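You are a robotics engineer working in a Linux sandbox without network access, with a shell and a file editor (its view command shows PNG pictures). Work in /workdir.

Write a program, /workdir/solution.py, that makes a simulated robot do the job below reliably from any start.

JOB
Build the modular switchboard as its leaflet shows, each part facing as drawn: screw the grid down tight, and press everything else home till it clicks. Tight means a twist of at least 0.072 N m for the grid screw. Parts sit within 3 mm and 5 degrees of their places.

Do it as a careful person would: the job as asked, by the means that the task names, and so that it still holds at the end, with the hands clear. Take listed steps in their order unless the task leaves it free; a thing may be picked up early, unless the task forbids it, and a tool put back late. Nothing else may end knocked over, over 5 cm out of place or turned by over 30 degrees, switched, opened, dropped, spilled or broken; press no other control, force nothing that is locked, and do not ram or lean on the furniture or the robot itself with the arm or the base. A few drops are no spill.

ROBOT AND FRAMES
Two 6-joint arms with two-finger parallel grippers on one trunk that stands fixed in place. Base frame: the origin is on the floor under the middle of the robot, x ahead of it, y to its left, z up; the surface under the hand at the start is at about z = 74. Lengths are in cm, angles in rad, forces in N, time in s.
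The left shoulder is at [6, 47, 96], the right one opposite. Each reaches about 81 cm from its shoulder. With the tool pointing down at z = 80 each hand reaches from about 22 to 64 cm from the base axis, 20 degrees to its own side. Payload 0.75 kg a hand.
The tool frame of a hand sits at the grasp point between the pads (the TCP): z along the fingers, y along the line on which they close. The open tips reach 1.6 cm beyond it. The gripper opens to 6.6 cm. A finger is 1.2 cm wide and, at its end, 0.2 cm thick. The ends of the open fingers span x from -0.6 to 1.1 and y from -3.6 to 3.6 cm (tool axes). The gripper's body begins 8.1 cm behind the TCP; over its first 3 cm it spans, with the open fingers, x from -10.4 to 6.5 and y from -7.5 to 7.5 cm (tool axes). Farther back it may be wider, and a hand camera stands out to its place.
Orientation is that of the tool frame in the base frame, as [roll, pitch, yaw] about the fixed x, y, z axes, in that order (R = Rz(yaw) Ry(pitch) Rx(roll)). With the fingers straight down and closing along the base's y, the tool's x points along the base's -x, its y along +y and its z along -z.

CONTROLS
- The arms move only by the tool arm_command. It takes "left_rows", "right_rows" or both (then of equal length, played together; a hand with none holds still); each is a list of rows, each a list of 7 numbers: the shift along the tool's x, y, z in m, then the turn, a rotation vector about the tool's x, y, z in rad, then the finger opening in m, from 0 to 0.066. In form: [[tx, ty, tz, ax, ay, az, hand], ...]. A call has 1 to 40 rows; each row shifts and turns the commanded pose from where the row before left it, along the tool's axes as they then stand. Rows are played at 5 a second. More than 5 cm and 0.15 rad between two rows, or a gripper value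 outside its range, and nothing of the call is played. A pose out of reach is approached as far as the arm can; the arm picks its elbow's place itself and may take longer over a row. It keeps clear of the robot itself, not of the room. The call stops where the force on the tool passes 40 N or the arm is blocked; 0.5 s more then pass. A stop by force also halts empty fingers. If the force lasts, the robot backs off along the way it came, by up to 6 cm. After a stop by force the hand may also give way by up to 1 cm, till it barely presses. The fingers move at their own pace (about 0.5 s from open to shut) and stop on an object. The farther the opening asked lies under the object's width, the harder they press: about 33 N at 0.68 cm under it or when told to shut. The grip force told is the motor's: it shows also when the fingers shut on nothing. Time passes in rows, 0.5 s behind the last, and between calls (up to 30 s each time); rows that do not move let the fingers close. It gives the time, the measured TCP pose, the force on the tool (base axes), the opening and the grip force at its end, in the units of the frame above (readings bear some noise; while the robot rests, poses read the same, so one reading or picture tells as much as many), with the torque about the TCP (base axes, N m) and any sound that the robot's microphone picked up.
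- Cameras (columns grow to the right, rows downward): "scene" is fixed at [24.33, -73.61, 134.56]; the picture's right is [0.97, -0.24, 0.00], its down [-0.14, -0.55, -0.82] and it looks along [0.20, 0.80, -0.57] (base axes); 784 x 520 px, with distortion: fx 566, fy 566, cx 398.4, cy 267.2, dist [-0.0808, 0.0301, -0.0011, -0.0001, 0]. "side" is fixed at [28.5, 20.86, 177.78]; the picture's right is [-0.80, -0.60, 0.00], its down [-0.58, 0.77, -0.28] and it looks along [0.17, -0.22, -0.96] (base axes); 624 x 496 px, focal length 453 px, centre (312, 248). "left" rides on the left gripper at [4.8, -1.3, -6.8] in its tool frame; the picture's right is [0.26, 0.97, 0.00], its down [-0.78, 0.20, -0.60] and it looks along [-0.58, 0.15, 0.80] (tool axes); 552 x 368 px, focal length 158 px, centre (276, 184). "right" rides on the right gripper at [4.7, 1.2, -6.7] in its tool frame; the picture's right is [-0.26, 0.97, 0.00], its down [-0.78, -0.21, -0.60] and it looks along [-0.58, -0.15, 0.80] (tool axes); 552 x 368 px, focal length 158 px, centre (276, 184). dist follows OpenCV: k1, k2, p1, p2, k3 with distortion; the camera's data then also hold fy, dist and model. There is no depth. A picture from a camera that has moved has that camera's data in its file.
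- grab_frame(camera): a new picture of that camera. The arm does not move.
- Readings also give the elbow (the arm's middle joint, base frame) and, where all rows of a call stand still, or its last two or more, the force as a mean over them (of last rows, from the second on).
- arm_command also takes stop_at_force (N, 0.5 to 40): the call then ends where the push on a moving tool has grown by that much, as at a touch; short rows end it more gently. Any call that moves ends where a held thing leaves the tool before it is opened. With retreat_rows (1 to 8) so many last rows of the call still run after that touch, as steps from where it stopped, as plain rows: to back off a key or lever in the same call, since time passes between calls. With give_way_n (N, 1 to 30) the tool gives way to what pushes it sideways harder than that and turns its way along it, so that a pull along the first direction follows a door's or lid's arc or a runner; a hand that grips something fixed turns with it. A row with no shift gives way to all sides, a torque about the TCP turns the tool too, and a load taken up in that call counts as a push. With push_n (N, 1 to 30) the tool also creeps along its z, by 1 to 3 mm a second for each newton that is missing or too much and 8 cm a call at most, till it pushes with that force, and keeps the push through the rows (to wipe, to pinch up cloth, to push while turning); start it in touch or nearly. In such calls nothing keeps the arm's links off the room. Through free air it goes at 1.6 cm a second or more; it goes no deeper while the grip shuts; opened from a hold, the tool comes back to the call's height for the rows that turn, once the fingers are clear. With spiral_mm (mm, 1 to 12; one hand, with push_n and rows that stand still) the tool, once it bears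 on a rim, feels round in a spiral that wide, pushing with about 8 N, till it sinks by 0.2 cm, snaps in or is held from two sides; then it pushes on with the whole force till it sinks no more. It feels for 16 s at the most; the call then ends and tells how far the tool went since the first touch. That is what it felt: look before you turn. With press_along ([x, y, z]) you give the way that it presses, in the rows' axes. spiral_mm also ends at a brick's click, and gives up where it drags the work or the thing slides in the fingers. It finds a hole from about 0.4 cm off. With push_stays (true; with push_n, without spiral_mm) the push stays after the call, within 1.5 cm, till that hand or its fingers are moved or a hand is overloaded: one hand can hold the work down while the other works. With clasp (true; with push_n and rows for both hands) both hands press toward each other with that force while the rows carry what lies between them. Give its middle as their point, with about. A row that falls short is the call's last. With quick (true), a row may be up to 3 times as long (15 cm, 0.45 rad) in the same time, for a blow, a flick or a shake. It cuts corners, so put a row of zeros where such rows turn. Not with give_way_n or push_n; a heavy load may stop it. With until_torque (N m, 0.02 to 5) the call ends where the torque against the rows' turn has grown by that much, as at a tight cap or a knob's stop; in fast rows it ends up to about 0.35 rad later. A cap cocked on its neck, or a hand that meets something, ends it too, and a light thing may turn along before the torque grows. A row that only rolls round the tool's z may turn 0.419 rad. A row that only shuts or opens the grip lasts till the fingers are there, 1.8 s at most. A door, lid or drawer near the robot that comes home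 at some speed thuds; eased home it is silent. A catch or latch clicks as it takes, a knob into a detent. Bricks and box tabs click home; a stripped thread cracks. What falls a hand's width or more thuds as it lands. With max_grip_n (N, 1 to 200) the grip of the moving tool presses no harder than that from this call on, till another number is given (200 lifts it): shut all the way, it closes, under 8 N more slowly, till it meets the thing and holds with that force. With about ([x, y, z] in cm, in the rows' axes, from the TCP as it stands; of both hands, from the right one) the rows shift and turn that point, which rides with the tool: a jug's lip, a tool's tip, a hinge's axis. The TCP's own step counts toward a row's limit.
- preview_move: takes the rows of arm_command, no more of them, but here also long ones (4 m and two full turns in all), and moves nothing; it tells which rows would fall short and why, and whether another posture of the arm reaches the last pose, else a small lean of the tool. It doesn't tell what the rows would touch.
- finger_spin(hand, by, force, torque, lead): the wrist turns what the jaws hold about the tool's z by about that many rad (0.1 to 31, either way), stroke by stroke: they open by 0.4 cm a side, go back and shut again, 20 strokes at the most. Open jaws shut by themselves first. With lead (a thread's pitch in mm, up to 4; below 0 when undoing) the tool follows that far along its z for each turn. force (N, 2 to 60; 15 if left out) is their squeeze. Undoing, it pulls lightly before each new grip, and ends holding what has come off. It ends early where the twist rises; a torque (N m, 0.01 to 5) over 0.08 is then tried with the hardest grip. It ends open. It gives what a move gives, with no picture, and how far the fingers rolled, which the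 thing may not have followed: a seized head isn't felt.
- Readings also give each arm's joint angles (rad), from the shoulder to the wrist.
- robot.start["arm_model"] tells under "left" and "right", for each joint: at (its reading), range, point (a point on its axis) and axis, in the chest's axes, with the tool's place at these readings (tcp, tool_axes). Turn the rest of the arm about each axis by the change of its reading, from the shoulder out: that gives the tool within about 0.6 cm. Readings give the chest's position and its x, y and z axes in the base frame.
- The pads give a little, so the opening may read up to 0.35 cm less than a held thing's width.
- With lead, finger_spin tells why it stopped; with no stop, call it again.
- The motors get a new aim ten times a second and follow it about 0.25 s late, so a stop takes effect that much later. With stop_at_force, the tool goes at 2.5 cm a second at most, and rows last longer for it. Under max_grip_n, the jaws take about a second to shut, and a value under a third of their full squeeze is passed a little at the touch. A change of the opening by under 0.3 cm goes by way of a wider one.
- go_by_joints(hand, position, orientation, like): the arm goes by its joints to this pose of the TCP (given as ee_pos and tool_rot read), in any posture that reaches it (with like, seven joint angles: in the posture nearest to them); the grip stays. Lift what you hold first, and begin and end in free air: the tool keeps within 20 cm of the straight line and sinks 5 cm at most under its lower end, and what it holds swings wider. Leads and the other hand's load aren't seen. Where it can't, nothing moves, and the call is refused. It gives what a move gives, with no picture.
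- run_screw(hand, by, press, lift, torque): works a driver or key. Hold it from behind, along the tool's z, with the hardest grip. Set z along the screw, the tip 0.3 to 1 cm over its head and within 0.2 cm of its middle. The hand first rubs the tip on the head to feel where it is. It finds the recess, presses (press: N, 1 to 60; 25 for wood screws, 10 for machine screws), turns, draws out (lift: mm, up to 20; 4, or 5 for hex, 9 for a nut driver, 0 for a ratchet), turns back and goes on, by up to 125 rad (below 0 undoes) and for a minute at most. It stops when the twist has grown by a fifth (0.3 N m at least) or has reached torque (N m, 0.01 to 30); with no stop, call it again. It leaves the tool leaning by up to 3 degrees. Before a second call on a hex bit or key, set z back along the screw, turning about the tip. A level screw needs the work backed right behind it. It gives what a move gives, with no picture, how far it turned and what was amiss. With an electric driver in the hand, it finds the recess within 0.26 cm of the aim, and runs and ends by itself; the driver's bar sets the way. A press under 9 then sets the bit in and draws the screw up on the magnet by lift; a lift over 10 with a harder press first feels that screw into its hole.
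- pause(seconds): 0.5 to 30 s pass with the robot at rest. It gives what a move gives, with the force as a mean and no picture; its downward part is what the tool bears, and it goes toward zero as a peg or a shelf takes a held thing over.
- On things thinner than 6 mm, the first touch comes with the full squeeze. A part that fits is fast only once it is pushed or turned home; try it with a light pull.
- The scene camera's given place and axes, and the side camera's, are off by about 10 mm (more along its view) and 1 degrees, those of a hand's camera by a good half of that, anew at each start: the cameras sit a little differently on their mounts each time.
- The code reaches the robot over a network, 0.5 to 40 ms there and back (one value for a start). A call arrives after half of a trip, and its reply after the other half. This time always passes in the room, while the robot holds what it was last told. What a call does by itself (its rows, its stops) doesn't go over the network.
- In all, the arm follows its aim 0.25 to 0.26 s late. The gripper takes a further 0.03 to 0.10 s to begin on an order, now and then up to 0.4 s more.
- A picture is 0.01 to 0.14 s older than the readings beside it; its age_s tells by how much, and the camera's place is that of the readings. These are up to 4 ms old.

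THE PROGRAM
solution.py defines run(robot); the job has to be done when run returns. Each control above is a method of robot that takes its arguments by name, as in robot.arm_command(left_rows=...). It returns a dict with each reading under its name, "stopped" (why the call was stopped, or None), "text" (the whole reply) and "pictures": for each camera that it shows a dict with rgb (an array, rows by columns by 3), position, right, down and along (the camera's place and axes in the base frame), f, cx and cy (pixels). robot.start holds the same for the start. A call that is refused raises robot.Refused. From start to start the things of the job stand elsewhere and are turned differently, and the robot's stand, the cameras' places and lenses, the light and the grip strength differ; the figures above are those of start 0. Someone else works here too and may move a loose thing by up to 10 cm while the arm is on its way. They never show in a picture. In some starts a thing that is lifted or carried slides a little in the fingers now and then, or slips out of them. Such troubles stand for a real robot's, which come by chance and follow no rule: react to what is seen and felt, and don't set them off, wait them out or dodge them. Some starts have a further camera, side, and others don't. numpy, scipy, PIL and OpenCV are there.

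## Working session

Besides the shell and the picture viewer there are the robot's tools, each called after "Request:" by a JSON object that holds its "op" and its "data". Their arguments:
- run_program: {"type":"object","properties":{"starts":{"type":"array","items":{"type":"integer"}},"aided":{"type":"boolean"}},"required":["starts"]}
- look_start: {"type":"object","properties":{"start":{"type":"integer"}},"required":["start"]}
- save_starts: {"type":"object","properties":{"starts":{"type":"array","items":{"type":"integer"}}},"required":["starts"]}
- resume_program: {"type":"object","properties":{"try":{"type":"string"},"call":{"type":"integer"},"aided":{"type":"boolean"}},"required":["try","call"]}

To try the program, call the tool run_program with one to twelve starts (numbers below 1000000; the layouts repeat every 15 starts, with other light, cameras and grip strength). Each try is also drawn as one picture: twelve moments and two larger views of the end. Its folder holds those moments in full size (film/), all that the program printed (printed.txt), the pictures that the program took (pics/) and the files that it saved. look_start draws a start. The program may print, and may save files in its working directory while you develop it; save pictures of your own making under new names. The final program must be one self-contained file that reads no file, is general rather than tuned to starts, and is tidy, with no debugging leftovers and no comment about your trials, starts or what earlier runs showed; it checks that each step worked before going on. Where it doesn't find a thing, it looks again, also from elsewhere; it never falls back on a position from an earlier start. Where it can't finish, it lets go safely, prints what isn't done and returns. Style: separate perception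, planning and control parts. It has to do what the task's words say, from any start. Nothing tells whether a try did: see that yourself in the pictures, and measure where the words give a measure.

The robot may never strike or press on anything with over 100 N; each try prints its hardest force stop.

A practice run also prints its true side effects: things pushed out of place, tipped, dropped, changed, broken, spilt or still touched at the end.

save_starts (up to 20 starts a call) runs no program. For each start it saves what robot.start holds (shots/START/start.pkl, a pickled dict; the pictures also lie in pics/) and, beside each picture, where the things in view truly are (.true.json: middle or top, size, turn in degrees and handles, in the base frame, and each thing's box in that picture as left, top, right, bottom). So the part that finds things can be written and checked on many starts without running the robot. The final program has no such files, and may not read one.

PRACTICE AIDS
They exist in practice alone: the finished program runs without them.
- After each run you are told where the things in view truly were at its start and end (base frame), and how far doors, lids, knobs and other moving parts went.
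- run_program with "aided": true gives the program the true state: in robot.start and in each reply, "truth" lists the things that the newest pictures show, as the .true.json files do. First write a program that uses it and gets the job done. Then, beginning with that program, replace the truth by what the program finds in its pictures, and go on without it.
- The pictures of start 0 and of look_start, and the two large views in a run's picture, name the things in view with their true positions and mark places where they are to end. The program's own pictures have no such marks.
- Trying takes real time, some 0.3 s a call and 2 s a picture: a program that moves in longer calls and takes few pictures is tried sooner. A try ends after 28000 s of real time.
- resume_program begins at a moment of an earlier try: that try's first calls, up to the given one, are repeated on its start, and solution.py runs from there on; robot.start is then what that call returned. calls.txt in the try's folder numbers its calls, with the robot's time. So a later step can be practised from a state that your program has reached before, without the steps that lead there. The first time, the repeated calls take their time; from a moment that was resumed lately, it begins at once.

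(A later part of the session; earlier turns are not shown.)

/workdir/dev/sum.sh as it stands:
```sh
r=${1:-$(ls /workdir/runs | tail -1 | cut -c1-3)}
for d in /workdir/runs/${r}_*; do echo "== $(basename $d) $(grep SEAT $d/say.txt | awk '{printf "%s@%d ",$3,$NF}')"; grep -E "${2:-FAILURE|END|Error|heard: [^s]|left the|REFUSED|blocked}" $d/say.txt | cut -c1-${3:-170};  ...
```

Request:
{"op": "run_program", "data": {"starts": [60,61,62,63,64,66,67,68,70,71,72,74], "aided": true}}

```text
start 60: the program ran to its end; ended at 3006 s after 2168 calls; force stops 1, the hardest at 40 N; side effects: none; picture: runs/064_start60/film.png
truly, at the start (base frame, cm): grey module grid middle [46.2, 29.0, 77.6], turned -90.0 degrees; blue neutral bar middle [63.4, -24.4, 75.9], turned 100.0 degrees; green earth bar middle [64.2, -16.2, 75.9], turned 2.0 degrees; grid screw middle [36.2, -9.9, 74.9], turned 55.0 degrees; grid screw middle [51.0, -24.6, 76.1], turned -160.0 degrees; amber indicator module middle [44.2, -21.4, 76.9], turned 79.0 degrees; white rocker switch middle [48.7, -15.3, 76.9], turned -62.0 degrees; white rocker switch middle [42.2, -14.8, 76.9], turned -164.0 degrees; white rocker switch middle [38.3, -32.8, 76.9], turned 166.0 degrees; fan regulator middle [58.2, -33.0, 77.4], turned -90.0 degrees; red power switch middle [44.9, -34.1, 76.9], turned 104.0 degrees; socket module middle [56.7, -26.5, 76.9], turned -177.0 degrees; cream blank module middle [50.9, -34.8, 76.9], turned 155.0 degrees; white rocker switch middle [54.9, -19.7, 76.9], turned -4.0 degrees; grey bell push middle [38.5, -21.8, 76.9], turned 4.0 degrees; white cover plate middle [61.8, 29.0, 77.7], turned -90.0 degrees
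truly, at the end (base frame, cm): grey module grid middle [50.4, 2.0, 79.5], turned -90.0 degrees; blue neutral bar middle [53.3, 1.9, 76.5], turned -89.0 degrees; green earth bar middle [47.3, 1.9, 76.5], turned 90.0 degrees; amber indicator module middle [53.8, 7.6, 79.4], turned 90.0 degrees; white rocker switch middle [47.1, -1.4, 79.4], turned -90.0 degrees; white rocker switch middle [53.7, 5.4, 79.4], turned -90.0 degrees; white rocker switch middle [53.8, 3.1, 79.4], turned -89.0 degrees; fan regulator middle [53.8, -2.5, 79.9], turned -90.0 degrees; red power switch middle [47.0, 7.6, 79.4], turned -90.0 degrees; socket module middle [47.0, 4.2, 79.4], turned -90.0 degrees; cream blank module middle [47.1, 0.8, 79.4], turned -90.0 degrees; white rocker switch middle [53.8, 0.9, 79.4], turned -90.0 degrees; grey bell push middle [47.1, -3.6, 79.4], turned -90.0 degrees; white cover plate middle [50.3, 1.9, 80.6], turned -90.0 degrees; black regulator knob middle [53.8, -2.5, 81.8], turned -89.0 degrees; blue plug middle [44.4, -50.2, 75.8], turned -90.0 degrees
A grid screw took a twist of 0.15 N m.
A grid screw took a twist of 0.19 N m.
The switchboard is built.

start 61: the program ran to its end; ended at 1837 s after 1381 calls; force stops 0; side effects: none; picture: runs/064_start61/film.png
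truly, at the start (base frame, cm): grey module grid middle [36.2, 29.0, 77.6], turned -90.0 degrees; blue neutral bar middle [52.2, -18.5, 75.9], turned -90.0 degrees; green earth bar middle [57.2, -18.5, 75.9], turned -90.0 degrees; grid screw middle [46.6, -26.8, 76.1], turned 160.0 degrees; amber indicator module middle [36.4, -33.0, 76.9], turned 134.0 degrees; white rocker switch middle [30.6, -13.4, 76.9], turned -138.0 degrees; white rocker switch middle [40.0, -27.4, 76.9], turned -90.0 degrees; white rocker switch middle [26.7, -6.2, 75.7], turned -1.0 degrees; fan regulator middle [51.6, -26.8, 77.4], turned -89.0 degrees; red power switch middle [32.5, -27.4, 76.9], turned -90.0 degrees; socket module middle [42.3, -20.7, 76.9], turned -9.0 degrees; cream blank module middle [29.3, -36.9, 76.9], turned 103.0 degrees; white rocker switch middle [43.4, -14.3, 76.9], turned -132.0 degrees; grey bell push middle [33.8, -22.0, 76.9], turned 25.0 degrees; white cover plate middle [51.8, 29.0, 77.7], turned -90.0 degrees; black regulator knob middle [55.7, -34.5, 75.9], turned 90.0 degrees
truly, at the end (base frame, cm): grey module grid middle [40.2, 2.1, 79.5], turned -90.0 degrees; blue neutral bar middle [43.2, 2.0, 76.5], turned -90.0 degrees; green earth bar middle [37.2, 2.0, 76.5], turned -90.0 degrees; amber indicator module middle [43.7, 7.7, 79.4], turned 90.0 degrees; white rocker switch middle [43.6, 0.9, 79.4], turned -90.0 degrees; white rocker switch middle [43.6, 3.2, 79.4], turned -90.0 degrees; white rocker switch middle [43.6, 5.4, 79.4], turned -90.0 degrees; fan regulator middle [43.6, -2.5, 79.9], turned -90.0 degrees; red power switch middle [36.9, 7.7, 79.4], turned -91.0 degrees; socket module middle [36.9, 4.3, 79.4], turned -91.0 degrees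; cream blank module middle [36.9, 0.9, 79.4], turned 90.0 degrees; white rocker switch middle [36.9, -1.3, 79.4], turned -90.0 degrees; grey bell push middle [36.9, -3.6, 79.4], turned -90.0 degrees; white cover plate middle [40.2, 2.0, 80.6], turned 90.0 degrees; black regulator knob middle [43.6, -2.5, 81.8], turned -130.0 degrees; blue plug middle [34.4, -50.2, 75.8], turned -90.0 degrees
A grid screw took a twist of 0.17 N m.
A grid screw took a twist of 0.21 N m.
The switchboard is built.

start 62: the program ran to its end; ended at 3200 s after 1234 calls; force stops 0; side effects: none; picture: runs/064_start62/film.png
truly, at the start (base frame, cm): grey module grid middle [36.2, 34.0, 77.6], turned -90.0 degrees; blue neutral bar middle [49.0, -8.7, 75.9], turned -26.0 degrees; green earth bar middle [57.2, -13.5, 75.9], turned -90.0 degrees; grid screw middle [55.9, -4.9, 76.1], turned -17.0 degrees; grid screw middle [51.7, -27.5, 76.1], turned 11.0 degrees; amber indicator module middle [29.7, -4.2, 76.9], turned 1.0 degrees; white rocker switch middle [46.8, -15.8, 76.9], turned 17.0 degrees; white rocker switch middle [38.6, -23.8, 76.9], turned -100.0 degrees; white rocker switch middle [30.1, -30.6, 76.9], turned -177.0 degrees; fan regulator middle [39.5, -15.4, 77.4], turned 30.0 degrees; red power switch middle [32.5, -22.4, 76.9], turned -90.0 degrees; socket module middle [31.2, -16.7, 76.9], turned -55.0 degrees; cream blank module middle [35.8, -31.4, 76.9], turned -138.0 degrees; white rocker switch middle [38.8, -8.3, 76.9], turned 104.0 degrees; grey bell push middle [28.5, 17.0, 76.9], turned 129.0 degrees; white cover plate middle [51.8, 34.0, 77.7], turned -90.0 degrees
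truly, at the end (base frame, cm): grey module grid middle [40.1, 7.0, 79.5], turned -90.0 degrees; blue neutral bar middle [43.1, 6.9, 76.5], turned 90.0 degrees; green earth bar middle [37.1, 6.9, 76.5], turned -90.0 degrees; grid screw middle [40.1, -2.1, 79.3], turned 52.0 degrees; amber indicator module middle [29.7, -4.2, 76.9], turned 1.0 degrees; white rocker switch middle [32.7, -8.4, 76.9], turned 150.0 degrees; white rocker switch middle [50.8, -29.4, 76.9], turned 90.0 degrees; white rocker switch middle [30.1, -30.6, 76.9], turned -177.0 degrees; fan regulator middle [39.5, -15.4, 77.4], turned 30.0 degrees; red power switch middle [32.5, -22.4, 76.9], turned -90.0 degrees; socket module middle [31.2, -16.7, 76.9], turned -55.0 degrees; cream blank module middle [35.8, -31.4, 76.9], turned -138.0 degrees; white rocker switch middle [38.8, -8.3, 76.9], turned 104.0 degrees; grey bell push middle [28.5, 17.0, 76.9], turned 129.0 degrees; white cover plate middle [51.8, 34.0, 77.7], turned -90.0 degrees; black regulator knob middle [46.9, -24.5, 75.9], turned -80.0 degrees

start 63: the program ran to its end; ended at 3015 s after 2019 calls; force stops 0; side effects: none; picture: runs/064_start63/film.png
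truly, at the start (base frame, cm): grey module grid middle [41.2, 29.0, 77.6], turned -90.0 degrees; blue neutral bar middle [33.5, 0.5, 75.9], turned -97.0 degrees; green earth bar middle [62.2, -18.5, 75.9], turned -90.0 degrees; grid screw middle [44.7, -27.7, 76.1], turned 43.0 degrees; grid screw middle [61.9, -38.3, 76.1], turned -48.0 degrees; amber indicator module middle [34.9, -19.5, 76.9], turned -159.0 degrees; white rocker switch middle [57.5, -11.7, 76.9], turned -68.0 degrees; white rocker switch middle [57.2, -18.7, 76.9], turned -156.0 degrees; white rocker switch middle [37.5, -33.6, 76.9], turned -90.0 degrees; fan regulator middle [54.1, -32.8, 77.4], turned -177.0 degrees; red power switch middle [39.8, -15.9, 76.9], turned -7.0 degrees; socket module middle [53.2, -25.5, 76.9], turned -90.0 degrees; cream blank module middle [46.1, -37.3, 76.9], turned 116.0 degrees; white rocker switch middle [47.9, -14.8, 76.9], turned -163.0 degrees; grey bell push middle [35.4, -26.6, 76.9], turned -112.0 degrees; white cover plate middle [56.8, 29.0, 77.7], turned -90.0 degrees
truly, at the end (base frame, cm): grey module grid middle [45.4, 2.0, 79.5], turned -90.0 degrees; blue neutral bar middle [48.3, 2.0, 76.5], turned 91.0 degrees; green earth bar middle [42.3, 2.0, 76.5], turned 90.0 degrees; grid screw middle [45.4, -7.0, 79.3], turned -62.0 degrees; grid screw middle [45.3, 11.0, 79.3], turned -71.0 degrees; amber indicator module middle [48.6, 7.6, 80.5], turned -90.0 degrees; white rocker switch middle [57.6, -11.7, 76.9], turned -68.0 degrees; white rocker switch middle [36.0, 16.5, 76.9], turned -120.0 degrees; white rocker switch middle [37.6, -33.6, 76.9], turned -90.0 degrees; fan regulator middle [54.2, -32.8, 77.4], turned -177.0 degrees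; red power switch middle [39.9, -15.9, 76.9], turned -7.0 degrees; socket module middle [53.3, -25.5, 76.9], turned -90.0 degrees; cream blank module middle [46.2, -37.3, 76.9], turned 116.0 degrees; white rocker switch middle [48.0, -14.8, 76.9], turned -163.0 degrees; grey bell push middle [35.5, -26.6, 76.9], turned -112.0 degrees; white cover plate middle [56.9, 29.0, 77.7], turned -90.0 degrees
A grid screw took a twist of 0.16 N m.
A grid screw took a twist of 0.16 N m.
Stopped because the amber indicator does not go into its seat. Not done: fit the amber indicator, fit the white rocker switch, fit the white rocker switch, fit the white rocker switch, fit the fan regulator, fit the red power switch, fit the socket, fit the cream blank, fit the white rocker switch, fit the grey bell push, fit the cover plate, fit the regulator knob

start 64: the program ran to its end; ended at 788 s after 417 calls; force stops 0; side effects: none; picture: runs/064_start64/film.png
truly, at the start (base frame, cm): grey module grid middle [36.2, 34.0, 77.6], turned -90.0 degrees; blue neutral bar middle [54.1, -9.3, 75.9], turned 136.0 degrees; green earth bar middle [58.6, -23.3, 75.9], turned -91.0 degrees; amber indicator module middle [42.1, -14.2, 76.9], turned 93.0 degrees; white rocker switch middle [32.5, -10.0, 76.9], turned -90.0 degrees; white rocker switch middle [40.0, -22.4, 76.9], turned -90.0 degrees; white rocker switch middle [29.9, -27.6, 76.9], turned -125.0 degrees; fan regulator middle [48.2, -28.0, 77.4], turned -90.0 degrees; red power switch middle [32.5, -22.4, 76.9], turned -90.0 degrees; socket module middle [48.2, -20.5, 76.9], turned -90.0 degrees; cream blank module middle [41.5, -26.6, 76.9], turned -74.0 degrees; white rocker switch middle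 [40.0, -10.0, 76.9], turned -90.0 degrees; grey bell push middle [32.5, -16.2, 76.9], turned -90.0 degrees; white cover plate middle [51.8, 34.0, 77.7], turned -90.0 degrees; black regulator knob middle [54.3, -30.7, 75.9], turned 110.0 degrees; wooden wall box middle [40.2, 7.0, 77.7], turned -90.0 degrees
truly, at the end (base frame, cm): grey module grid middle [36.2, 34.0, 77.6], turned -90.0 degrees; blue neutral bar middle [43.3, 7.1, 76.5], turned -90.0 degrees; green earth bar middle [58.6, -23.3, 75.9], turned -91.0 degrees; amber indicator module middle [42.1, -14.2, 76.9], turned 93.0 degrees; white rocker switch middle [32.5, -10.0, 76.9], turned -90.0 degrees; white rocker switch middle [40.0, -22.4, 76.9], turned -90.0 degrees; white rocker switch middle [29.9, -27.6, 76.9], turned -125.0 degrees; fan regulator middle [48.2, -28.0, 77.4], turned -90.0 degrees; red power switch middle [32.5, -22.4, 76.9], turned -90.0 degrees; socket module middle [48.2, -20.5, 76.9], turned -90.0 degrees; cream blank module middle [41.5, -26.6, 76.9], turned -74.0 degrees; white rocker switch middle [40.0, -10.0, 76.9], turned -90.0 degrees; grey bell push middle [32.5, -16.2, 76.9], turned -90.0 degrees; white cover plate middle [51.8, 34.0, 77.7], turned -90.0 degrees; black regulator knob middle [54.3, -30.7, 75.9], turned 110.0 degrees; blue plug middle [34.4, -45.2, 75.8], turned -90.0 degrees
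Stopped because no hand can take the green earth bar where it lies. Not done: fit the green earth bar, fit the module grid, fit the grid screw, fit the grid screw, centre the grid, tighten a grid screw, tighten a grid screw, put the screwdriver back, fit the amber indicator, fit the white rocker switch, fit the white rocker switch, fit the white rocker switch, fit the fan regulator, fit the red power switch, fit the socket, fit the cream blank, fit the white rocker switch, fit the grey bell push, fit the cover plate, fit the regulator knob

start 66: the program ran to its end; ended at 3200 s after 1262 calls; force stops 1, the hardest at 40 N; side effects: none; picture: runs/064_start66/film.png
truly, at the start (base frame, cm): grey module grid middle [36.2, 24.0, 77.6], turned -90.0 degrees; blue neutral bar middle [53.6, -17.1, 75.9], turned -177.0 degrees; green earth bar middle [57.2, -23.5, 75.9], turned -90.0 degrees; grid screw middle [55.9, -31.7, 76.6], turned 90.0 degrees; grid screw middle [50.8, -13.8, 76.1], turned -27.0 degrees; amber indicator module middle [31.3, -40.6, 76.9], turned -34.0 degrees; white rocker switch middle [33.7, -18.2, 76.9], turned 67.0 degrees; white rocker switch middle [40.0, -32.4, 76.9], turned -90.0 degrees; white rocker switch middle [29.9, -27.0, 76.9], turned 85.0 degrees; fan regulator middle [48.8, -39.3, 77.4], turned 155.0 degrees; red power switch middle [32.5, -32.4, 76.9], turned -90.0 degrees; socket module middle [49.0, -31.3, 76.9], turned 24.0 degrees; cream blank module middle [37.1, -26.5, 76.9], turned -30.0 degrees; white rocker switch middle [52.2, -22.0, 76.9], turned 146.0 degrees; grey bell push middle [46.1, -22.3, 76.9], turned -11.0 degrees; white cover plate middle [51.8, 24.0, 77.7], turned -90.0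 degrees
truly, at the end (base frame, cm): grey module grid middle [40.3, -3.1, 79.5], turned -90.0 degrees; blue neutral bar middle [43.2, -3.0, 76.5], turned -90.0 degrees; green earth bar middle [37.2, -3.0, 76.5], turned -90.0 degrees; grid screw middle [42.4, -12.4, 80.1], turned 48.0 degrees; amber indicator module middle [31.3, -40.6, 76.9], turned -34.0 degrees; white rocker switch middle [33.7, -18.2, 76.9], turned 67.0 degrees; white rocker switch middle [40.0, -32.4, 76.9], turned -90.0 degrees; white rocker switch middle [29.9, -27.0, 76.9], turned 85.0 degrees; fan regulator middle [48.8, -39.3, 77.4], turned 155.0 degrees; red power switch middle [32.5, -32.4, 76.9], turned -90.0 degrees; socket module middle [49.0, -31.3, 76.9], turned 24.0 degrees; cream blank module middle [37.1, -26.5, 76.9], turned -30.0 degrees; white rocker switch middle [52.2, -21.9, 76.9], turned 145.0 degrees; grey bell push middle [46.1, -22.3, 76.9], turned -11.0 degrees; white cover plate middle [51.8, 24.0, 77.7], turned -90.0 degrees; black regulator knob middle [55.7, -39.5, 75.9], turned 90.0 degrees

start 67: the program ran to its end; ended at 3208 s after 1254 calls; force stops 0; side effects: none; picture: runs/064_start67/film.png
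truly, at the start (base frame, cm): grey module grid middle [36.2, 44.0, 77.6], turned -90.0 degrees; blue neutral bar middle [52.2, -3.5, 75.9], turned -90.0 degrees; green earth bar middle [57.2, -3.5, 75.9], turned -90.0 degrees; grid screw middle [53.5, -14.5, 76.1], turned 102.0 degrees; grid screw middle [26.6, -6.0, 74.9], turned -89.0 degrees; amber indicator module middle [40.0, -6.2, 76.9], turned -90.0 degrees; white rocker switch middle [29.1, 9.1, 76.9], turned -1.0 degrees; white rocker switch middle [28.5, -0.3, 76.9], turned -65.0 degrees; white rocker switch middle [29.0, -20.9, 76.9], turned -31.0 degrees; fan regulator middle [56.6, -21.2, 77.4], turned -115.0 degrees; red power switch middle [29.4, -13.9, 76.9], turned -75.0 degrees; socket module middle [48.2, -10.5, 76.9], turned -90.0 degrees; cream blank module middle [47.5, -3.3, 76.9], turned -140.0 degrees; white rocker switch middle [36.0, -18.0, 76.9], turned -172.0 degrees; grey bell push middle [50.2, -19.1, 76.9], turned -16.0 degrees; white cover plate middle [51.8, 44.0, 77.7], turned -90.0 degrees
truly, at the end (base frame, cm): grey module grid middle [40.3, 17.1, 79.5], turned -91.0 degrees; blue neutral bar middle [43.2, 17.0, 76.5], turned -91.0 degrees; green earth bar middle [37.2, 17.1, 76.5], turned -91.0 degrees; grid screw middle [33.7, -2.1, 75.5], turned 14.0 degrees; grid screw middle [40.1, 8.0, 79.3], turned -113.0 degrees; amber indicator module middle [40.0, -6.2, 76.9], turned -90.0 degrees; white rocker switch middle [29.1, 9.1, 76.9], turned -1.0 degrees; white rocker switch middle [28.5, -0.3, 76.9], turned -65.0 degrees; white rocker switch middle [29.0, -20.9, 76.9], turned -31.0 degrees; fan regulator middle [56.6, -21.2, 77.4], turned -115.0 degrees; red power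 switch middle [29.4, -13.9, 76.9], turned -75.0 degrees; socket module middle [48.2, -10.5, 76.9], turned -90.0 degrees; cream blank module middle [47.5, -3.3, 76.9], turned -140.0 degrees; white rocker switch middle [36.0, -18.0, 76.9], turned -172.0 degrees; grey bell push middle [50.8, -16.1, 76.9], turned -15.0 degrees; white cover plate middle [51.8, 44.0, 77.7], turned -90.0 degrees

start 68: the program ran to its end; ended at 3088 s after 2039 calls; force stops 0; side effects: none; picture: runs/064_start68/film.png
truly, at the start (base frame, cm): grey module grid middle [46.2, 29.0, 77.6], turned -90.0 degrees; blue neutral bar middle [59.2, -14.2, 75.9], turned -170.0 degrees; green earth bar middle [61.2, -18.6, 75.9], turned -173.0 degrees; grid screw middle [65.4, -12.8, 76.1], turned 28.0 degrees; grid screw middle [68.4, -27.6, 76.1], turned 89.0 degrees; amber indicator module middle [50.0, -21.2, 76.9], turned -90.0 degrees; white rocker switch middle [41.5, -13.9, 76.9], turned -10.0 degrees; white rocker switch middle [50.0, -27.4, 76.9], turned -90.0 degrees; white rocker switch middle [40.5, -35.1, 76.9], turned 0.0 degrees; fan regulator middle [56.5, -33.8, 77.4], turned -70.0 degrees; red power switch middle [39.0, -27.1, 76.9], turned 143.0 degrees; socket module middle [59.7, -25.3, 76.9], turned -131.0 degrees; cream blank module middle [47.0, -33.6, 76.9], turned -158.0 degrees; white rocker switch middle [47.5, -13.8, 76.9], turned 128.0 degrees; grey bell push middle [36.7, -9.2, 75.7], turned 7.0 degrees; white cover plate middle [61.8, 29.0, 77.7], turned -90.0 degrees
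truly, at the end (base frame, cm): grey module grid middle [50.4, 1.7, 79.5], turned -91.0 degrees; blue neutral bar middle [53.3, 1.8, 76.5], turned -90.0 degrees; green earth bar middle [47.3, 1.8, 76.5], turned -90.0 degrees; amber indicator module middle [53.8, 7.3, 79.3], turned 91.0 degrees; white rocker switch middle [54.6, 2.9, 81.5], turned -1.0 degrees; white rocker switch middle [40.7, 27.2, 76.3], turned -30.0 degrees; white rocker switch middle [47.1, 26.1, 76.3], turned -90.0 degrees; fan regulator middle [56.6, -34.0, 77.4], turned -70.0 degrees; red power switch middle [39.1, -27.3, 76.9], turned 142.0 degrees; socket module middle [59.8, -25.5, 76.9], turned -131.0 degrees; cream blank module middle [47.1, -33.8, 76.9], turned -158.0 degrees; white rocker switch middle [48.7, 33.8, 76.3], turned -89.0 degrees; grey bell push middle [36.7, -9.2, 75.7], turned 7.0 degrees; white cover plate middle [61.9, 28.8, 77.7], turned -90.0 degrees; black regulator knob middle [65.8, -34.7, 75.9], turned 90.0 degrees; blue plug middle [44.4, -50.2, 75.8], turned -90.0 degrees
A grid screw took a twist of 0.19 N m.
A grid screw took a twist of 0.16 N m.
Stopped because the white rocker switch does not go into its seat. Not done: fit the white rocker switch, fit the white rocker switch, fit the white rocker switch, fit the fan regulator, fit the red power switch, fit the socket, fit the cream blank, fit the white rocker switch, fit the grey bell push, fit the cover plate, fit the regulator knob

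start 70: the program ran to its end; ended at 3084 s after 1264 calls; force stops 0; side effects: none; picture: runs/064_start70/film.png
truly, at the start (base frame, cm): grey module grid middle [36.2, 24.0, 77.6], turned -90.0 degrees; blue neutral bar middle [52.2, -23.5, 75.9], turned -90.0 degrees; green earth bar middle [57.2, -23.5, 75.9], turned -90.0 degrees; grid screw middle [43.0, -42.4, 76.1], turned 106.0 degrees; grid screw middle [29.6, -24.7, 76.1], turned -138.0 degrees; amber indicator module middle [37.9, -25.2, 76.9], turned 108.0 degrees; white rocker switch middle [32.8, -25.9, 76.9], turned 4.0 degrees; white rocker switch middle [40.0, -32.4, 76.9], turned -90.0 degrees; white rocker switch middle [42.5, -19.3, 76.9], turned 107.0 degrees; fan regulator middle [50.3, -39.0, 77.4], turned -120.0 degrees; red power switch middle [29.6, -19.6, 76.9], turned -55.0 degrees; socket module middle [46.9, -25.9, 76.9], turned 57.0 degrees; cream blank module middle [40.1, -36.3, 76.9], turned -90.0 degrees; white rocker switch middle [49.3, -33.4, 76.9], turned 92.0 degrees; grey bell push middle [28.3, -12.6, 76.9], turned -91.0 degrees; white cover plate middle [51.8, 24.0, 77.7], turned -90.0 degrees
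truly, at the end (base frame, cm): grey module grid middle [40.3, -3.1, 79.5], turned -91.0 degrees; blue neutral bar middle [43.2, -3.1, 76.5], turned 89.0 degrees; green earth bar middle [37.2, -3.0, 76.5], turned -91.0 degrees; grid screw middle [40.1, -12.0, 79.3], turned 163.0 degrees; grid screw middle [40.1, 5.2, 80.1], turned 146.0 degrees; amber indicator module middle [37.9, -25.2, 76.9], turned 108.0 degrees; white rocker switch middle [32.8, -25.9, 76.9], turned 4.0 degrees; white rocker switch middle [40.0, -32.4, 76.9], turned -90.0 degrees; white rocker switch middle [42.5, -19.3, 76.9], turned 107.0 degrees; fan regulator middle [50.3, -39.0, 77.4], turned -120.0 degrees; red power switch middle [29.6, -19.6, 76.9], turned -55.0 degrees; socket module middle [46.9, -25.9, 76.9], turned 57.0 degrees; cream blank module middle [40.1, -36.3, 76.9], turned -90.0 degrees; white rocker switch middle [49.3, -33.4, 76.9], turned 92.0 degrees; grey bell push middle [28.3, -12.6, 76.9], turned -91.0 degrees; white cover plate middle [51.5, 22.2, 78.0], turned -81.0 degrees
Stopped because the fingers missed the grid screw. Not done: fit the grid screw, centre the grid, tighten a grid screw, tighten a grid screw, put the screwdriver back, fit the amber indicator, fit the white rocker switch, fit the white rocker switch, fit the white rocker switch, fit the fan regulator, fit the red power switch, fit the socket, fit the cream blank, fit the white rocker switch, fit the grey bell push, fit the cover plate, fit the regulator knob

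start 71: the program ran to its end; ended at 3207 s after 1416 calls; force stops 0; side effects: none; picture: runs/064_start71/film.png
truly, at the start (base frame, cm): grey module grid middle [41.2, 44.0, 77.6], turned -90.0 degrees; blue neutral bar middle [57.2, -3.5, 75.9], turned -90.0 degrees; green earth bar middle [62.2, -3.5, 75.9], turned -90.0 degrees; grid screw middle [31.6, -17.8, 74.9], turned 118.0 degrees; grid screw middle [31.4, 0.6, 74.9], turned 15.0 degrees; amber indicator module middle [51.1, -4.9, 76.9], turned 86.0 degrees; white rocker switch middle [37.5, 0.0, 76.9], turned -90.0 degrees; white rocker switch middle [40.9, -17.4, 76.9], turned -97.0 degrees; white rocker switch middle [60.9, -20.9, 76.9], turned 99.0 degrees; fan regulator middle [53.2, -18.0, 77.4], turned -90.0 degrees; red power switch middle [33.4, 8.7, 76.9], turned 144.0 degrees; socket module middle [53.2, -10.5, 76.9], turned -90.0 degrees; cream blank module middle [57.3, 3.3, 76.9], turned 59.0 degrees; white rocker switch middle [44.6, -5.3, 76.9], turned 119.0 degrees; grey bell push middle [35.1, -19.5, 76.9], turned 165.0 degrees; white cover plate middle [56.8, 44.0, 77.7], turned -90.0 degrees
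truly, at the end (base frame, cm): grey module grid middle [45.1, 17.0, 79.5], turned -90.0 degrees; blue neutral bar middle [48.2, 17.0, 76.5], turned 90.0 degrees; green earth bar middle [42.2, 17.0, 76.5], turned -90.0 degrees; grid screw middle [45.2, 8.0, 79.3], turned 78.0 degrees; amber indicator module middle [51.7, -4.5, 76.9], turned 61.0 degrees; white rocker switch middle [37.5, 0.0, 76.9], turned -90.0 degrees; white rocker switch middle [34.6, -4.3, 76.9], turned -180.0 degrees; white rocker switch middle [60.9, -20.9, 76.9], turned 100.0 degrees; fan regulator middle [53.3, -18.1, 77.4], turned -91.0 degrees; red power switch middle [33.4, 8.7, 76.9], turned 144.0 degrees; socket module middle [43.6, 0.1, 76.9], turned -90.0 degrees; cream blank module middle [57.3, 3.3, 76.9], turned 59.0 degrees; white rocker switch middle [44.6, -5.3, 76.9], turned 119.0 degrees; grey bell push middle [35.1, -19.5, 76.9], turned 165.0 degrees; white cover plate middle [56.8, 44.0, 77.7], turned -90.0 degrees; black regulator knob middle [50.5, 0.0, 75.9], turned -152.0 degrees

start 72: the program ran to its end; ended at 3207 s after 1522 calls; force stops 0; side effects: none; picture: runs/064_start72/film.png
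truly, at the start (base frame, cm): grey module grid middle [36.2, 39.0, 77.6], turned -90.0 degrees; blue neutral bar middle [52.2, -8.5, 75.9], turned -90.0 degrees; green earth bar middle [57.2, -8.5, 75.9], turned -90.0 degrees; grid screw middle [47.1, -9.9, 76.1], turned 86.0 degrees; grid screw middle [38.6, -28.3, 76.1], turned 46.0 degrees; amber indicator module middle [39.2, -22.6, 76.9], turned 93.0 degrees; white rocker switch middle [26.4, 5.7, 75.7], turned -9.0 degrees; white rocker switch middle [40.0, -17.4, 76.9], turned -90.0 degrees; white rocker switch middle [30.9, -22.8, 76.9], turned -63.0 degrees; fan regulator middle [48.5, -19.7, 77.4], turned -122.0 degrees; red power switch middle [32.5, -17.4, 76.9], turned -90.0 degrees; socket module middle [32.0, -10.4, 76.9], turned 53.0 degrees; cream blank module middle [28.6, -3.5, 76.9], turned 44.0 degrees; white rocker switch middle [40.2, -9.4, 76.9], turned -89.0 degrees; grey bell push middle [43.7, -5.0, 76.9], turned 71.0 degrees; white cover plate middle [51.8, 39.0, 77.7], turned -90.0 degrees
truly, at the end (base frame, cm): grey module grid middle [40.3, 12.0, 79.5], turned -91.0 degrees; blue neutral bar middle [43.2, 12.0, 76.5], turned -91.0 degrees; green earth bar middle [37.2, 12.1, 76.5], turned -91.0 degrees; grid screw middle [39.6, 7.4, 80.1], turned -121.0 degrees; amber indicator module middle [39.2, -22.6, 76.9], turned 93.0 degrees; white rocker switch middle [26.4, 5.7, 75.7], turned -9.0 degrees; white rocker switch middle [40.0, -17.4, 76.9], turned -90.0 degrees; white rocker switch middle [30.9, -22.8, 76.9], turned -63.0 degrees; fan regulator middle [48.5, -19.7, 77.4], turned -122.0 degrees; red power switch middle [32.5, -17.4, 76.9], turned -90.0 degrees; socket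 module middle [32.0, -10.4, 76.9], turned 53.0 degrees; cream blank module middle [28.6, -3.5, 76.9], turned 44.0 degrees; white rocker switch middle [40.2, -9.4, 76.9], turned -89.0 degrees; grey bell push middle [43.7, -5.0, 76.9], turned 71.0 degrees; white cover plate middle [51.8, 39.0, 77.7], turned -90.0 degrees; black regulator knob middle [55.7, -24.5, 75.9], turned 90.0 degrees

start 74: the program ran to its end; ended at 680 s after 422 calls; force stops 0; side effects: none; picture: runs/064_start74/film.png
truly, at the start (base frame, cm): grey module grid middle [41.2, 29.0, 77.6], turned -90.0 degrees; blue neutral bar middle [59.3, -12.6, 75.9], turned -178.0 degrees; green earth bar middle [62.2, -18.5, 75.9], turned -90.0 degrees; grid screw middle [56.5, -5.6, 76.1], turned 154.0 degrees; grid screw middle [39.4, -29.3, 76.1], turned -119.0 degrees; amber indicator module middle [43.8, -17.6, 76.9], turned 70.0 degrees; white rocker switch middle [51.6, -11.9, 76.9], turned 85.0 degrees; white rocker switch middle [52.9, -24.4, 76.9], turned 119.0 degrees; white rocker switch middle [47.5, -34.1, 76.9], turned 29.0 degrees; fan regulator middle [46.2, -23.6, 77.4], turned -103.0 degrees; red power switch middle [31.8, -30.6, 75.7], turned -6.0 degrees; socket module middle [62.0, -36.0, 76.9], turned -131.0 degrees; cream blank module middle [35.3, -14.2, 76.9], turned 66.0 degrees; white rocker switch middle [55.7, -1.1, 76.9], turned -2.0 degrees; grey bell push middle [37.5, -21.2, 76.9], turned -90.0 degrees; white cover plate middle [56.8, 29.0, 77.7], turned -90.0 degrees
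truly, at the end (base frame, cm): grey module grid middle [41.2, 29.0, 77.6], turned -90.0 degrees; blue neutral bar middle [48.2, 2.0, 76.5], turned -91.0 degrees; green earth bar middle [43.9, 2.3, 76.5], turned -87.0 degrees; grid screw middle [39.4, -29.3, 76.1], turned -119.0 degrees; amber indicator module middle [43.8, -17.6, 76.9], turned 70.0 degrees; white rocker switch middle [51.6, -11.9, 76.9], turned 85.0 degrees; white rocker switch middle [52.9, -24.4, 76.9], turned 119.0 degrees; white rocker switch middle [47.5, -34.1, 76.9], turned 29.0 degrees; fan regulator middle [46.2, -23.6, 77.4], turned -103.0 degrees; red power switch middle [31.8, -30.6, 75.7], turned -6.0 degrees; socket module middle [62.0, -36.0, 76.9], turned -131.0 degrees; cream blank module middle [35.3, -14.2, 76.9], turned 66.0 degrees; white rocker switch middle [55.7, -1.1, 76.9], turned -2.0 degrees; grey bell push middle [37.5, -21.2, 76.9], turned -90.0 degrees; white cover plate middle [56.8, 29.0, 77.7], turned -90.0 degrees; black regulator knob middle [56.9, -16.9, 75.9], turned -74.0 degrees
Stopped because something keeps the hand from the green earth bar. Not done: fit the green earth bar, fit the module grid, fit the grid screw, fit the grid screw, centre the grid, tighten a grid screw, tighten a grid screw, put the screwdriver back, fit the amber indicator, fit the white rocker switch, fit the white rocker switch, fit the white rocker switch, fit the fan regulator, fit the red power switch, fit the socket, fit the cream blank, fit the white rocker switch, fit the grey bell push, fit the cover plate, fit the regulator knob
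```

```bash
cd /workdir && sh dev/sum.sh 064 "FAILURE|END|Error|left the|REFUSED|blocked" 110
```

```text
== 064_start60 0@0 1@180 2@533 3@567 4@612 5@814 6@1014 7@1170 8@1410 9@1580 10@1648 11@1925 12@1967 13@2202 14@2352 15@2395 16@2442 17@2488 18@2573 19@2623 20@2692 21@2964 
[221] FAILURE the grey bell push or a part beside it lies otherwise than it seemed
[225] FAILURE the grey bell push or a part beside it lies otherwise than it seemed
[502] ! w 0.0 stopped in row 14 (right hand): the held thing left the tool
[1299] FAILURE the amber indicator does not sit in its place
[1314] FAILURE the arm was stopped on its way
[1482] FAILURE the white rocker switch is not where it was
[2168] END clock 3006.4 real 3527.46 cpu 388.52 MB 296
== 064_start61 0@0 1@186 2@243 3@285 4@323 5@514 6@699 7@731 8@964 9@1175 10@1217 11@1296 12@1339 13@1378 14@1411 15@1451 16@1489 17@1530 18@1596 19@1651 20@1706 21@1790 
[297] ! w 0.0 stopped (right hand): the held thing left the tool
[354] ! w 0.04 stopped in row 12 (right hand): the held thing left the tool
[541] FAILURE something keeps the hand from the screwdriver
[570] FAILURE something keeps the hand from the screwdriver
[729] REFUSED go_by_joints it found no way there; nothing moved
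[731] REFUSED go_by_joints it found no way there; nothing moved
[806] REFUSED go_by_joints it found no way there; nothing moved
[809] REFUSED go_by_joints it found no way there; nothing moved
[811] REFUSED go_by_joints it found no way there; nothing moved
[813] REFUSED go_by_joints it found no way there; nothing moved
[854] REFUSED go_by_joints it found no way there; nothing moved
[1381] END clock 1837.3 real 2041.68 cpu 143.96 MB 222
== 064_start62 0@0 1@217 2@302 3@341 4@379 5@601 
[381] ! w 0.0 stopped (right hand): the held thing left the tool
[428] ! w 0.0 stopped in row 14 (right hand): the held thing left the tool
[451] FAILURE the grid screw is not where it was
[621] REFUSED go_by_joints it found no way there; nothing moved
[625] REFUSED go_by_joints it found no way there; nothing moved
[629] REFUSED go_by_joints it found no way there; nothing moved
[634] FAILURE no hand can take the grid screw where it lies
[640] REFUSED go_by_joints it found no way there; nothing moved
[1069] FAILURE the grid screw is not where it was
[1234] END clock 3200.2 real 5260.68 cpu 1384.28 MB 370
== 064_start63 0@0 1@180 2@240 3@326 4@365 5@538 6@796 7@886 8@1119 9@1362 10@1430 
[364] ! w 0.0 stopped in row 14 (right hand): the held thing left the tool
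[579] ! w 0.0 stopped in row 14 (left hand): the held thing left the tool
[1173] FAILURE the amber indicator does not sit in its place
[1177] FAILURE the amber indicator is not where it was
[1408] FAILURE the amber indicator or a part beside it lies otherwise than it seemed
[1555] FAILURE the amber indicator does not go into its seat
[1669] FAILURE the amber indicator does not go into its seat
[1782] FAILURE the amber indicator does not go into its seat
[1894] FAILURE the amber indicator does not go into its seat
[2006] FAILURE the amber indicator does not go into its seat
[2019] END clock 3014.5 real 4080.02 cpu 435.3 MB 592
== 064_start64 0@0 1@243 2@311 
[217] FAILURE something keeps the hand from the green earth bar
[247] FAILURE something keeps the hand from the green earth bar
[308] FAILURE no hand can take the green earth bar where it lies
[327] FAILURE no hand can take the green earth bar where it lies
[346] FAILURE no hand can take the green earth bar where it lies
[375] FAILURE something keeps the hand from the green earth bar
[394] FAILURE no hand can take the green earth bar where it lies
[413] FAILURE no hand can take the green earth bar where it lies
[417] END clock 788.4 real 1041.7 cpu 227.97 MB 519
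== 064_start66 0@0 1@243 2@282 3@317 4@355 
[386] ! w 0.0 stopped in row 14 (right hand): the held thing left the tool
[459] FAILURE the grid screw does not sit in its place
[843] REFUSED go_by_joints it found no way there; nothing moved
[856] FAILURE the grid screw is nowhere to be seen
[1242] FAILURE the grid screw is nowhere to be seen
[1262] END clock 3200.3 real 4954.26 cpu 1225.96 MB 388
== 064_start67 0@0 1@188 2@261 3@349 4@378 5@557 
[376] ! w 0.03 stopped in row 13 (left hand): the held thing left the tool
[403] FAILURE the grid screw or a part beside it lies otherwise than it seemed
[449] FAILURE the grid screw is not where it was
[733] REFUSED go_by_joints it found no way there; nothing moved
[849] FAILURE the grid screw is nowhere to be seen
[1231] FAILURE the grid screw is nowhere to be seen
[1254] END clock 3207.8 real 4922.35 cpu 1186.59 MB 392
== 064_start68 0@0 1@202 2@300 3@339 4@377 5@563 6@803 7@869 8@1197 9@1373 10@1442 11@1561 
[318] ! w 0.0 stopped in row 8 (right hand): the held thing left the tool
[384] ! w 0.0 stopped in row 14 (right hand): the held thing left the tool
[395] ! w 0.0 stopped in row 14 (right hand): the held thing left the tool
[920] REFUSED go_by_joints it found no way there; nothing moved
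[932] REFUSED go_by_joints it found no way there; nothing moved
[936] REFUSED go_by_joints it found no way there; nothing moved
[938] REFUSED go_by_joints it found no way there; nothing moved
[985] REFUSED go_by_joints it found no way there; nothing moved
[988] REFUSED go_by_joints it found no way there; nothing moved
[990] REFUSED go_by_joints it found no way there; nothing moved
[992] REFUSED go_by_joints it found no way there; nothing moved
[1020] REFUSED go_by_joints it found no way there; nothing moved
[1022] REFUSED go_by_joints it found no way there; nothing moved
[1261] FAILURE the white rocker switch does not sit in its place
[1265] FAILURE the white rocker switch is not where it was
[1427] FAILURE the white rocker switch does not go into its seat
[1541] FAILURE the white rocker switch does not go into its seat
[1654] FAILURE the white rocker switch does not go into its seat
[1766] FAILURE the white rocker switch does not go into its seat
[1888] FAILURE the white rocker switch has shifted in the fingers
[2026] FAILURE the white rocker switch does not go into its seat
[2039] END clock 3087.7 real 5346.79 cpu 756.71 MB 512
== 064_start70 0@0 1@184 2@246 3@291 4@336 5@500 
[344] ! w 0.0 stopped in row 14 (right hand): the held thing left the tool
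[510] FAILURE the grid screw does not sit in its place
[860] REFUSED go_by_joints it found no way there; nothing moved
[893] ! w 6.6 stopped (right hand): the arm was blocked (hand on the robot's body)
[903] FAILURE the grid screw is nowhere to be seen
[1139] FAILURE the grid screw is not where it was
[1210] FAILURE the fingers missed the grid screw
[1224] FAILURE the fingers missed the grid screw
[1236] FAILURE the fingers missed the grid screw
[1248] FAILURE the fingers missed the grid screw
[1260] FAILURE the fingers missed the grid screw
[1264] END clock 3083.7 real 4775.43 cpu 1117.94 MB 389
== 064_start71 0@0 1@186 2@314 3@545 4@579 5@756 
[234] FAILURE the socket or a part beside it lies otherwise than it seemed
[289] FAILURE the green earth bar does not sit in the fingers
[426] ! w 0.0 stopped (left hand): the held thing left the tool
[582] FAILURE the grid screw does not sit in its place
[962] FAILURE no hand can take the grid screw where it lies
[1416] END clock 3207.1 real 4560.45 cpu 974.68 MB 361
== 064_start72 0@0 1@188 2@288 3@343 4@390 5@1225 
[407] FAILURE the grid screw does not sit in its place
[724] FAILURE the screw does not take its thread
[905] ! w 0.0 stopped in row 14 (left hand): the held thing left the tool
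[923] ! w 0.0 stopped in row 13 (left hand): the held thing left the tool
[1251] REFUSED go_by_joints it found no way there; nothing moved
[1296] FAILURE the grid screw is nowhere to be seen
[1329] REFUSED go_by_joints it found no way there; nothing moved
[1522] END clock 3206.6 real 4946.69 cpu 1049.68 MB 391
== 064_start74 0@0 1@184 2@242 
[209] FAILURE the green earth bar does not sit in its place
[238] FAILURE something keeps the hand from the green earth bar
[269] FAILURE something keeps the hand from the green earth bar
[298] FAILURE something keeps the hand from the green earth bar
[329] FAILURE something keeps the hand from the green earth bar
[358] FAILURE something keeps the hand from the green earth bar
[387] FAILURE something keeps the hand from the green earth bar
[418] FAILURE something keeps the hand from the green earth bar
[422] END clock 680.4 real 841.84 cpu 130.7 MB 526
```

```bash
cd /workdir && cat dev/l.sh; echo; echo 66; sh dev/l.sh 064_start66 235 470 200; echo 70; sh dev/l.sh 064_start70 395 515 200
```

```text
# sh dev/l.sh RUN from to [width]
awk -F'[][]' -v a=$2 -v b=$3 '$2>=a && $2<=b' /workdir/runs/$1/say.txt | grep -v " look " | sed 's/ \[[^]]*\] y[-0-9.]* t[0-9.]* hold/ hold/' | cut -c1-${4:-170}

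66
[235] align 1.32 0.11 <-6 -2 43|0.6 0.0 0.1> box 78 89 hold 184 200 <0 0 -0|0.0 0.0 -0.0> -0.06
[238] align 1.32 0.08 <-8 4 -1|0.1 -0.2 0.0> box 88 100 hold 189 200 <-0 0 1|-0.1 0.0 0.0> -0.05
[243] align 1.32 0.03 <0 -1 -10|0.0 0.0 0.1> box 82 98 hold 192 200 <0 -0 -0|-0.1 0.0 -0.0> -0.06
[244] lower 0.2 <-13 15 4|0.5 0.4 -0.0> [-5.6 6. 2.3]
[245] lower -0.05 <-5 9 1|0.2 0.3 -0.0> [0.3 -0.6 2. ]
[248] offset [(215, 215), (114, 221), (90, 218)] <-4 15 6|-0.3 0.3 0.0>
[248] SEAT 4 fit the grid screw call 247 t 355.8
[248] PLAN grid screw [10.64 -10.79 0. ] y0.0 t0.0 right 3.18 True tool [10.73 -10.79 2.88] y0.0 t12.0 [0.1 -9. 6.53] y-0.0 t12.0
[253] confirm grid screw 1.07 <10 -1 -0|0.0 -0.1 0.0> 0.0
[256] confirm grid screw 0.88 <3 -2 0|-0.0 -0.0 0.0> 0.0
[258] at <-5 -5 -7|-0.1 0.0 -0.2> [-3.1 -3. 1.4]
[261] held 33 45 <2 2 -0|-1.2 0.2 0.0> w 0.78
[265] align 2.4 0.53 <8 -12 214|-0.6 0.4 -0.0> box 319 367 hold 36 45 <-1 -4 -1|1.6 -0.2 -0.0> -0.09
[268] align 2.4 0.05 <-5 4 -9|0.0 -0.1 -0.0> box 304 351 hold 36 45 <-1 -4 -1|1.6 -0.2 -0.0> -0.09
[269] align 1.82 0.13 <2 12 54|0.2 -0.2 -0.0> box 303 353 hold 36 45 <-1 -4 -1|1.6 -0.2 -0.0> -0.09
[274] align 1.82 0.02 <1 -2 -0|-0.0 -0.0 -0.0> box 292 333 hold 36 45 <-1 -4 -1|1.6 -0.2 -0.0> -0.09
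[275] lower 0.85 <-3 -15 87|-0.1 -0.1 0.0> [0.9 -0.3 3.4]
[276] lower 0.35 <10 16 84|0.5 -0.4 0.2> [-2.1 -2. 8.7]
[281] align 2.4 0.5 <7 -6 202|1.1 -0.2 -0.0> box 334 375 hold 33 45 <-1 4 0|-1.3 -0.2 0.4> -0.08
[283] align 2.4 0.07 <6 4 28|0.3 -0.1 -0.0> box 311 351 hold 33 45 <-1 4 0|-1.3 -0.2 0.4> -0.08
[285] lower 0.9 <20 22 150|0.4 -0.4 0.3> [-4.5 -5. 9.5]
[287] align 1.82 0.92 <92 38 -15|0.5 -0.1 -0.0> box 295 326 hold 33 45 <-1 4 0|-1.3 -0.2 0.4> 0.02
[289] align 1.82 0.05 <5 0 1|0.2 -0.1 0.0> box 293 333 hold 33 45 <-1 4 0|-1.3 -0.2 0.4> 0.02
[294] align 1.82 0.07 <-6 -7 -6|-0.2 0.1 -0.0> box 292 336 hold 33 45 <-1 4 0|-1.3 -0.2 0.4> 0.02
[298] lower 0.85 <10 5 121|0.1 -0.2 0.0> [-1.7 -1.2 8. ]
[302] lower 0.7 <2 -6 76|-0.1 0.1 0.0> [0.7 1.2 2. ]
[303] lower 0.35 <14 9 69|0.1 -0.2 0.2> [0.2 -0.7 7.6]
[307] lower 0.18 <12 -5 67|-0.0 -0.1 0.0> [-2. -3.2 10.3]
[311] lower 0.16 <59 2 93|0.5 -0.8 -0.2> [2.6 -0.2 10. ]
[315] lower 0.16 <47 -8 77|0.3 -0.8 -0.3> [1.5 -0.3 8.2]
[319] lower 0.16 <23 3 55|0.4 -0.4 0.1> [0.8 0.6 5.8]
[323] lower 0.04 <6 -9 40|0.0 -0.2 -0.1> [-0.8 -1.7 7.4]
[327] lower -0.11 <14 11 40|0.2 -0.3 0.2> [-1.5 -0.1 12. ]
[332] align 2.4 0.51 <50 3 205|2.7 -0.2 -0.0> box 324 381 hold 27 45 <-51 10 -7|-2.0 -0.0 -0.5> -0.15
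[334] align 2.4 0.03 <-0 1 11|0.2 -0.1 -0.0> box 283 352 hold 27 45 <-51 10 -7|-2.0 -0.0 -0.5> -0.15
[336] lower 0.9 <-1 -10 88|-0.2 0.1 0.0> [0.2 -0.5 1.9]
[338] align 1.82 0.22 <22 17 4|-0.1 -0.1 -0.0> box 258 313 hold 27 45 <-51 10 -7|-2.0 -0.0 -0.5> -0.67
[343] align 1.82 0.04 <1 4 -1|0.1 -0.1 -0.0> box 265 322 hold 27 45 <-51 10 -7|-2.0 -0.0 -0.5> -0.67
[344] lower 0.85 <10 2 108|0.1 -0.3 0.1> [-1.7 -1. 7.1]
[345] lower 0.35 <15 18 109|0.4 -0.6 0.3> [-2.8 -2.1 17.8]
[349] lower 0.35 <12 12 108|0.3 -0.4 -0.0> [-3.4 -3.4 13.6]
[353] lower 0.35 <14 7 108|0.3 -0.3 0.4> [-4.9 -4.7 14.4]
[357] lower 0.35 <8 5 106|0.1 -0.3 0.1> [-8.7 -10.1 17. ]
[361] lower 0.35 <14 13 106|0.2 -0.5 0.3> [-2.8 -1.4 17.6]
[365] lower 0.35 <11 0 109|-0.2 -0.1 -0.0> [-4.7 -4.7 18.3]
[369] lower 0.35 <13 8 109|0.2 -0.6 0.1> [-3.4 -3.8 14.3]
[378] stroke [0.04 -0.06 -0.02] 5.19 False w 0.78 2.2 -0.02 [(-16.0, 80.2)]
[386] ! w 0.0 stopped in row 14 (right hand): the held thing left the tool
[386] stroke [-0.05 0.01 0.01] 5.01 True w 0.0 -0.8 0.03 [(111.0, 80.8)]
[396] pull <3 5 2|0.0 -0.1 0.0> 0.0 [0.9 0.9 -2.9] [(64.0, 80.1)]
[405] stroke [0.04 0.01 0.06] 0 False w 0.0 1.5 -0.06 [(64.0, 80.1)]
[412] stroke [-0.01 -0.07 0.03] 0 False w 0.0 7.5 0.0 [(64.0, 80.1)]
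[423] stroke [-0.08 0.02 0.18] 0 False w 0.0 7.4 -0.02 [(64.0, 80.1)]
[434] stroke [0.06 0.05 0.16] 0 False w 0.0 10.3 0.02 [(64.0, 80.1)]
[445] stroke [0.01 -0.06 0.17] 0 False w 0.0 8.8 0.01 [(67.0, 80.1)]
[456] stroke [-0.05 0.01 0.17] 0 False w 0.0 8.5 -0.01 [(68.0, 80.1)]
[459] lost grid screw [0. -9. 3.65] y0.0 t0.0
[459] FAILURE the grid screw does not sit in its place
70
[395] lower 0.9 <9 11 127|0.3 -0.2 0.1> [0.5 1.9 5.1]
[397] align 1.82 0.72 <72 5 3|0.4 -0.1 0.0> box 273 317 hold 38 45 <-0 1 -0|38.8 -9.4 114.2> 0.13
[402] align 1.82 0.05 <-5 5 7|0.0 0.1 -0.0> box 270 314 hold 38 45 <-0 1 -0|38.8 -9.4 114.2> 0.13
[404] align 1.82 0.03 <-2 3 -8|0.0 -0.1 0.0> box 271 316 hold 38 45 <-0 1 -0|38.8 -9.4 114.2> 0.13
[405] lower 0.85 <1 -1 97|-0.1 -0.1 -0.1> [0.2 0.7 2.1]
[406] lower 0.35 <16 15 82|0.5 -0.3 0.0> [2. 2.2 6.8]
[410] lower 0.31 <10 15 77|0.3 -0.2 -0.2> [-5.3 -6.5 6.1]
[414] lower 0.26 <22 14 75|0.4 -0.2 -0.1> [-0.6 -1.5 5.6]
[418] lower 0.24 <26 2 78|0.5 -0.3 -0.2> [2. 2.5 7.5]
[422] lower 0.24 <28 10 74|0.6 -0.4 -0.3> [2.5 3. 6.5]
[426] lower 0.23 <28 24 71|0.8 -0.5 -0.2> [3.6 4.8 6.7]
[430] lower 0.2 <14 22 70|0.5 -0.3 0.0> [-5.6 -8.5 6.4]
[435] align 2.4 0.47 <1 41 188|-0.6 1.0 -0.0> box 227 315 hold 33 47 <-12 12 12|35.5 -4.3 112.5> 0.19
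[437] align 2.4 0.19 <1 -19 10|0.4 0.0 0.0> box 247 338 hold 33 47 <-12 12 12|35.5 -4.3 112.5> 0.19
[441] lower 0.9 <-2 5 120|0.0 -0.1 -0.0> [-3.7 -3.9 5.9]
[443] align 1.82 0.55 <55 10 -9|-0.3 -0.3 -0.0> box 275 313 hold 33 47 <-12 12 12|35.5 -4.3 112.5> -0.01
[446] align 1.82 0.01 <-0 -1 1|-0.0 0.0 -0.0> box 286 317 hold 33 47 <-12 12 12|35.5 -4.3 112.5> -0.01
[447] lower 0.85 <12 11 129|0.4 -0.3 -0.1> [0. 1.2 5.7]
[451] lower 0.78 <6 12 126|0.3 -0.1 -0.1> [-1.3 -1.9 6. ]
[455] lower 0.75 <3 13 114|0.6 -0.2 -0.1> [2. 2. 5.8]
[459] lower 0.63 <7 11 105|0.5 -0.2 0.1> [2.2 3.4 5.5]
[463] lower 0.54 <12 12 80|0.6 -0.4 -0.2> [-4.2 -4.9 3.6]
[464] lower 0.35 <0 26 75|0.7 -0.3 -0.1> [-4.5 -7.4 3. ]
[468] lower 0.24 <9 17 64|0.4 -0.3 0.1> [-4.6 -6.9 4. ]
[472] lower 0.13 <2 -4 45|0.0 -0.0 -0.1> [-1.6 -2.9 5.9]
[476] lower -0.06 <13 20 43|0.6 -0.3 0.1> [1.3 0.9 6.8]
[480] lower -0.08 <-1 5 44|0.3 -0.0 0.1> [-3.8 -5.9 7.3]
[484] lower -0.08 <1 11 42|0.3 -0.2 -0.0> [-2.7 -5.7 8.6]
[488] lower -0.09 <16 22 43|0.6 -0.4 0.3> [-3.1 -3.4 7.1]
[498] stroke [0.02 -0.01 0.05] 0 False w 0.0 6.1 -0.04 [(163.0, 79.3), (163.0, 80.1)]
[507] stroke [0.04 -0.07 0.02] 0 False w 0.0 -1.5 0.0 [(163.0, 79.3), (146.0, 80.1)]
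[510] lost grid screw [0. 9. 3.65] y-120.0 t0.0
[510] FAILURE the grid screw does not sit in its place
```

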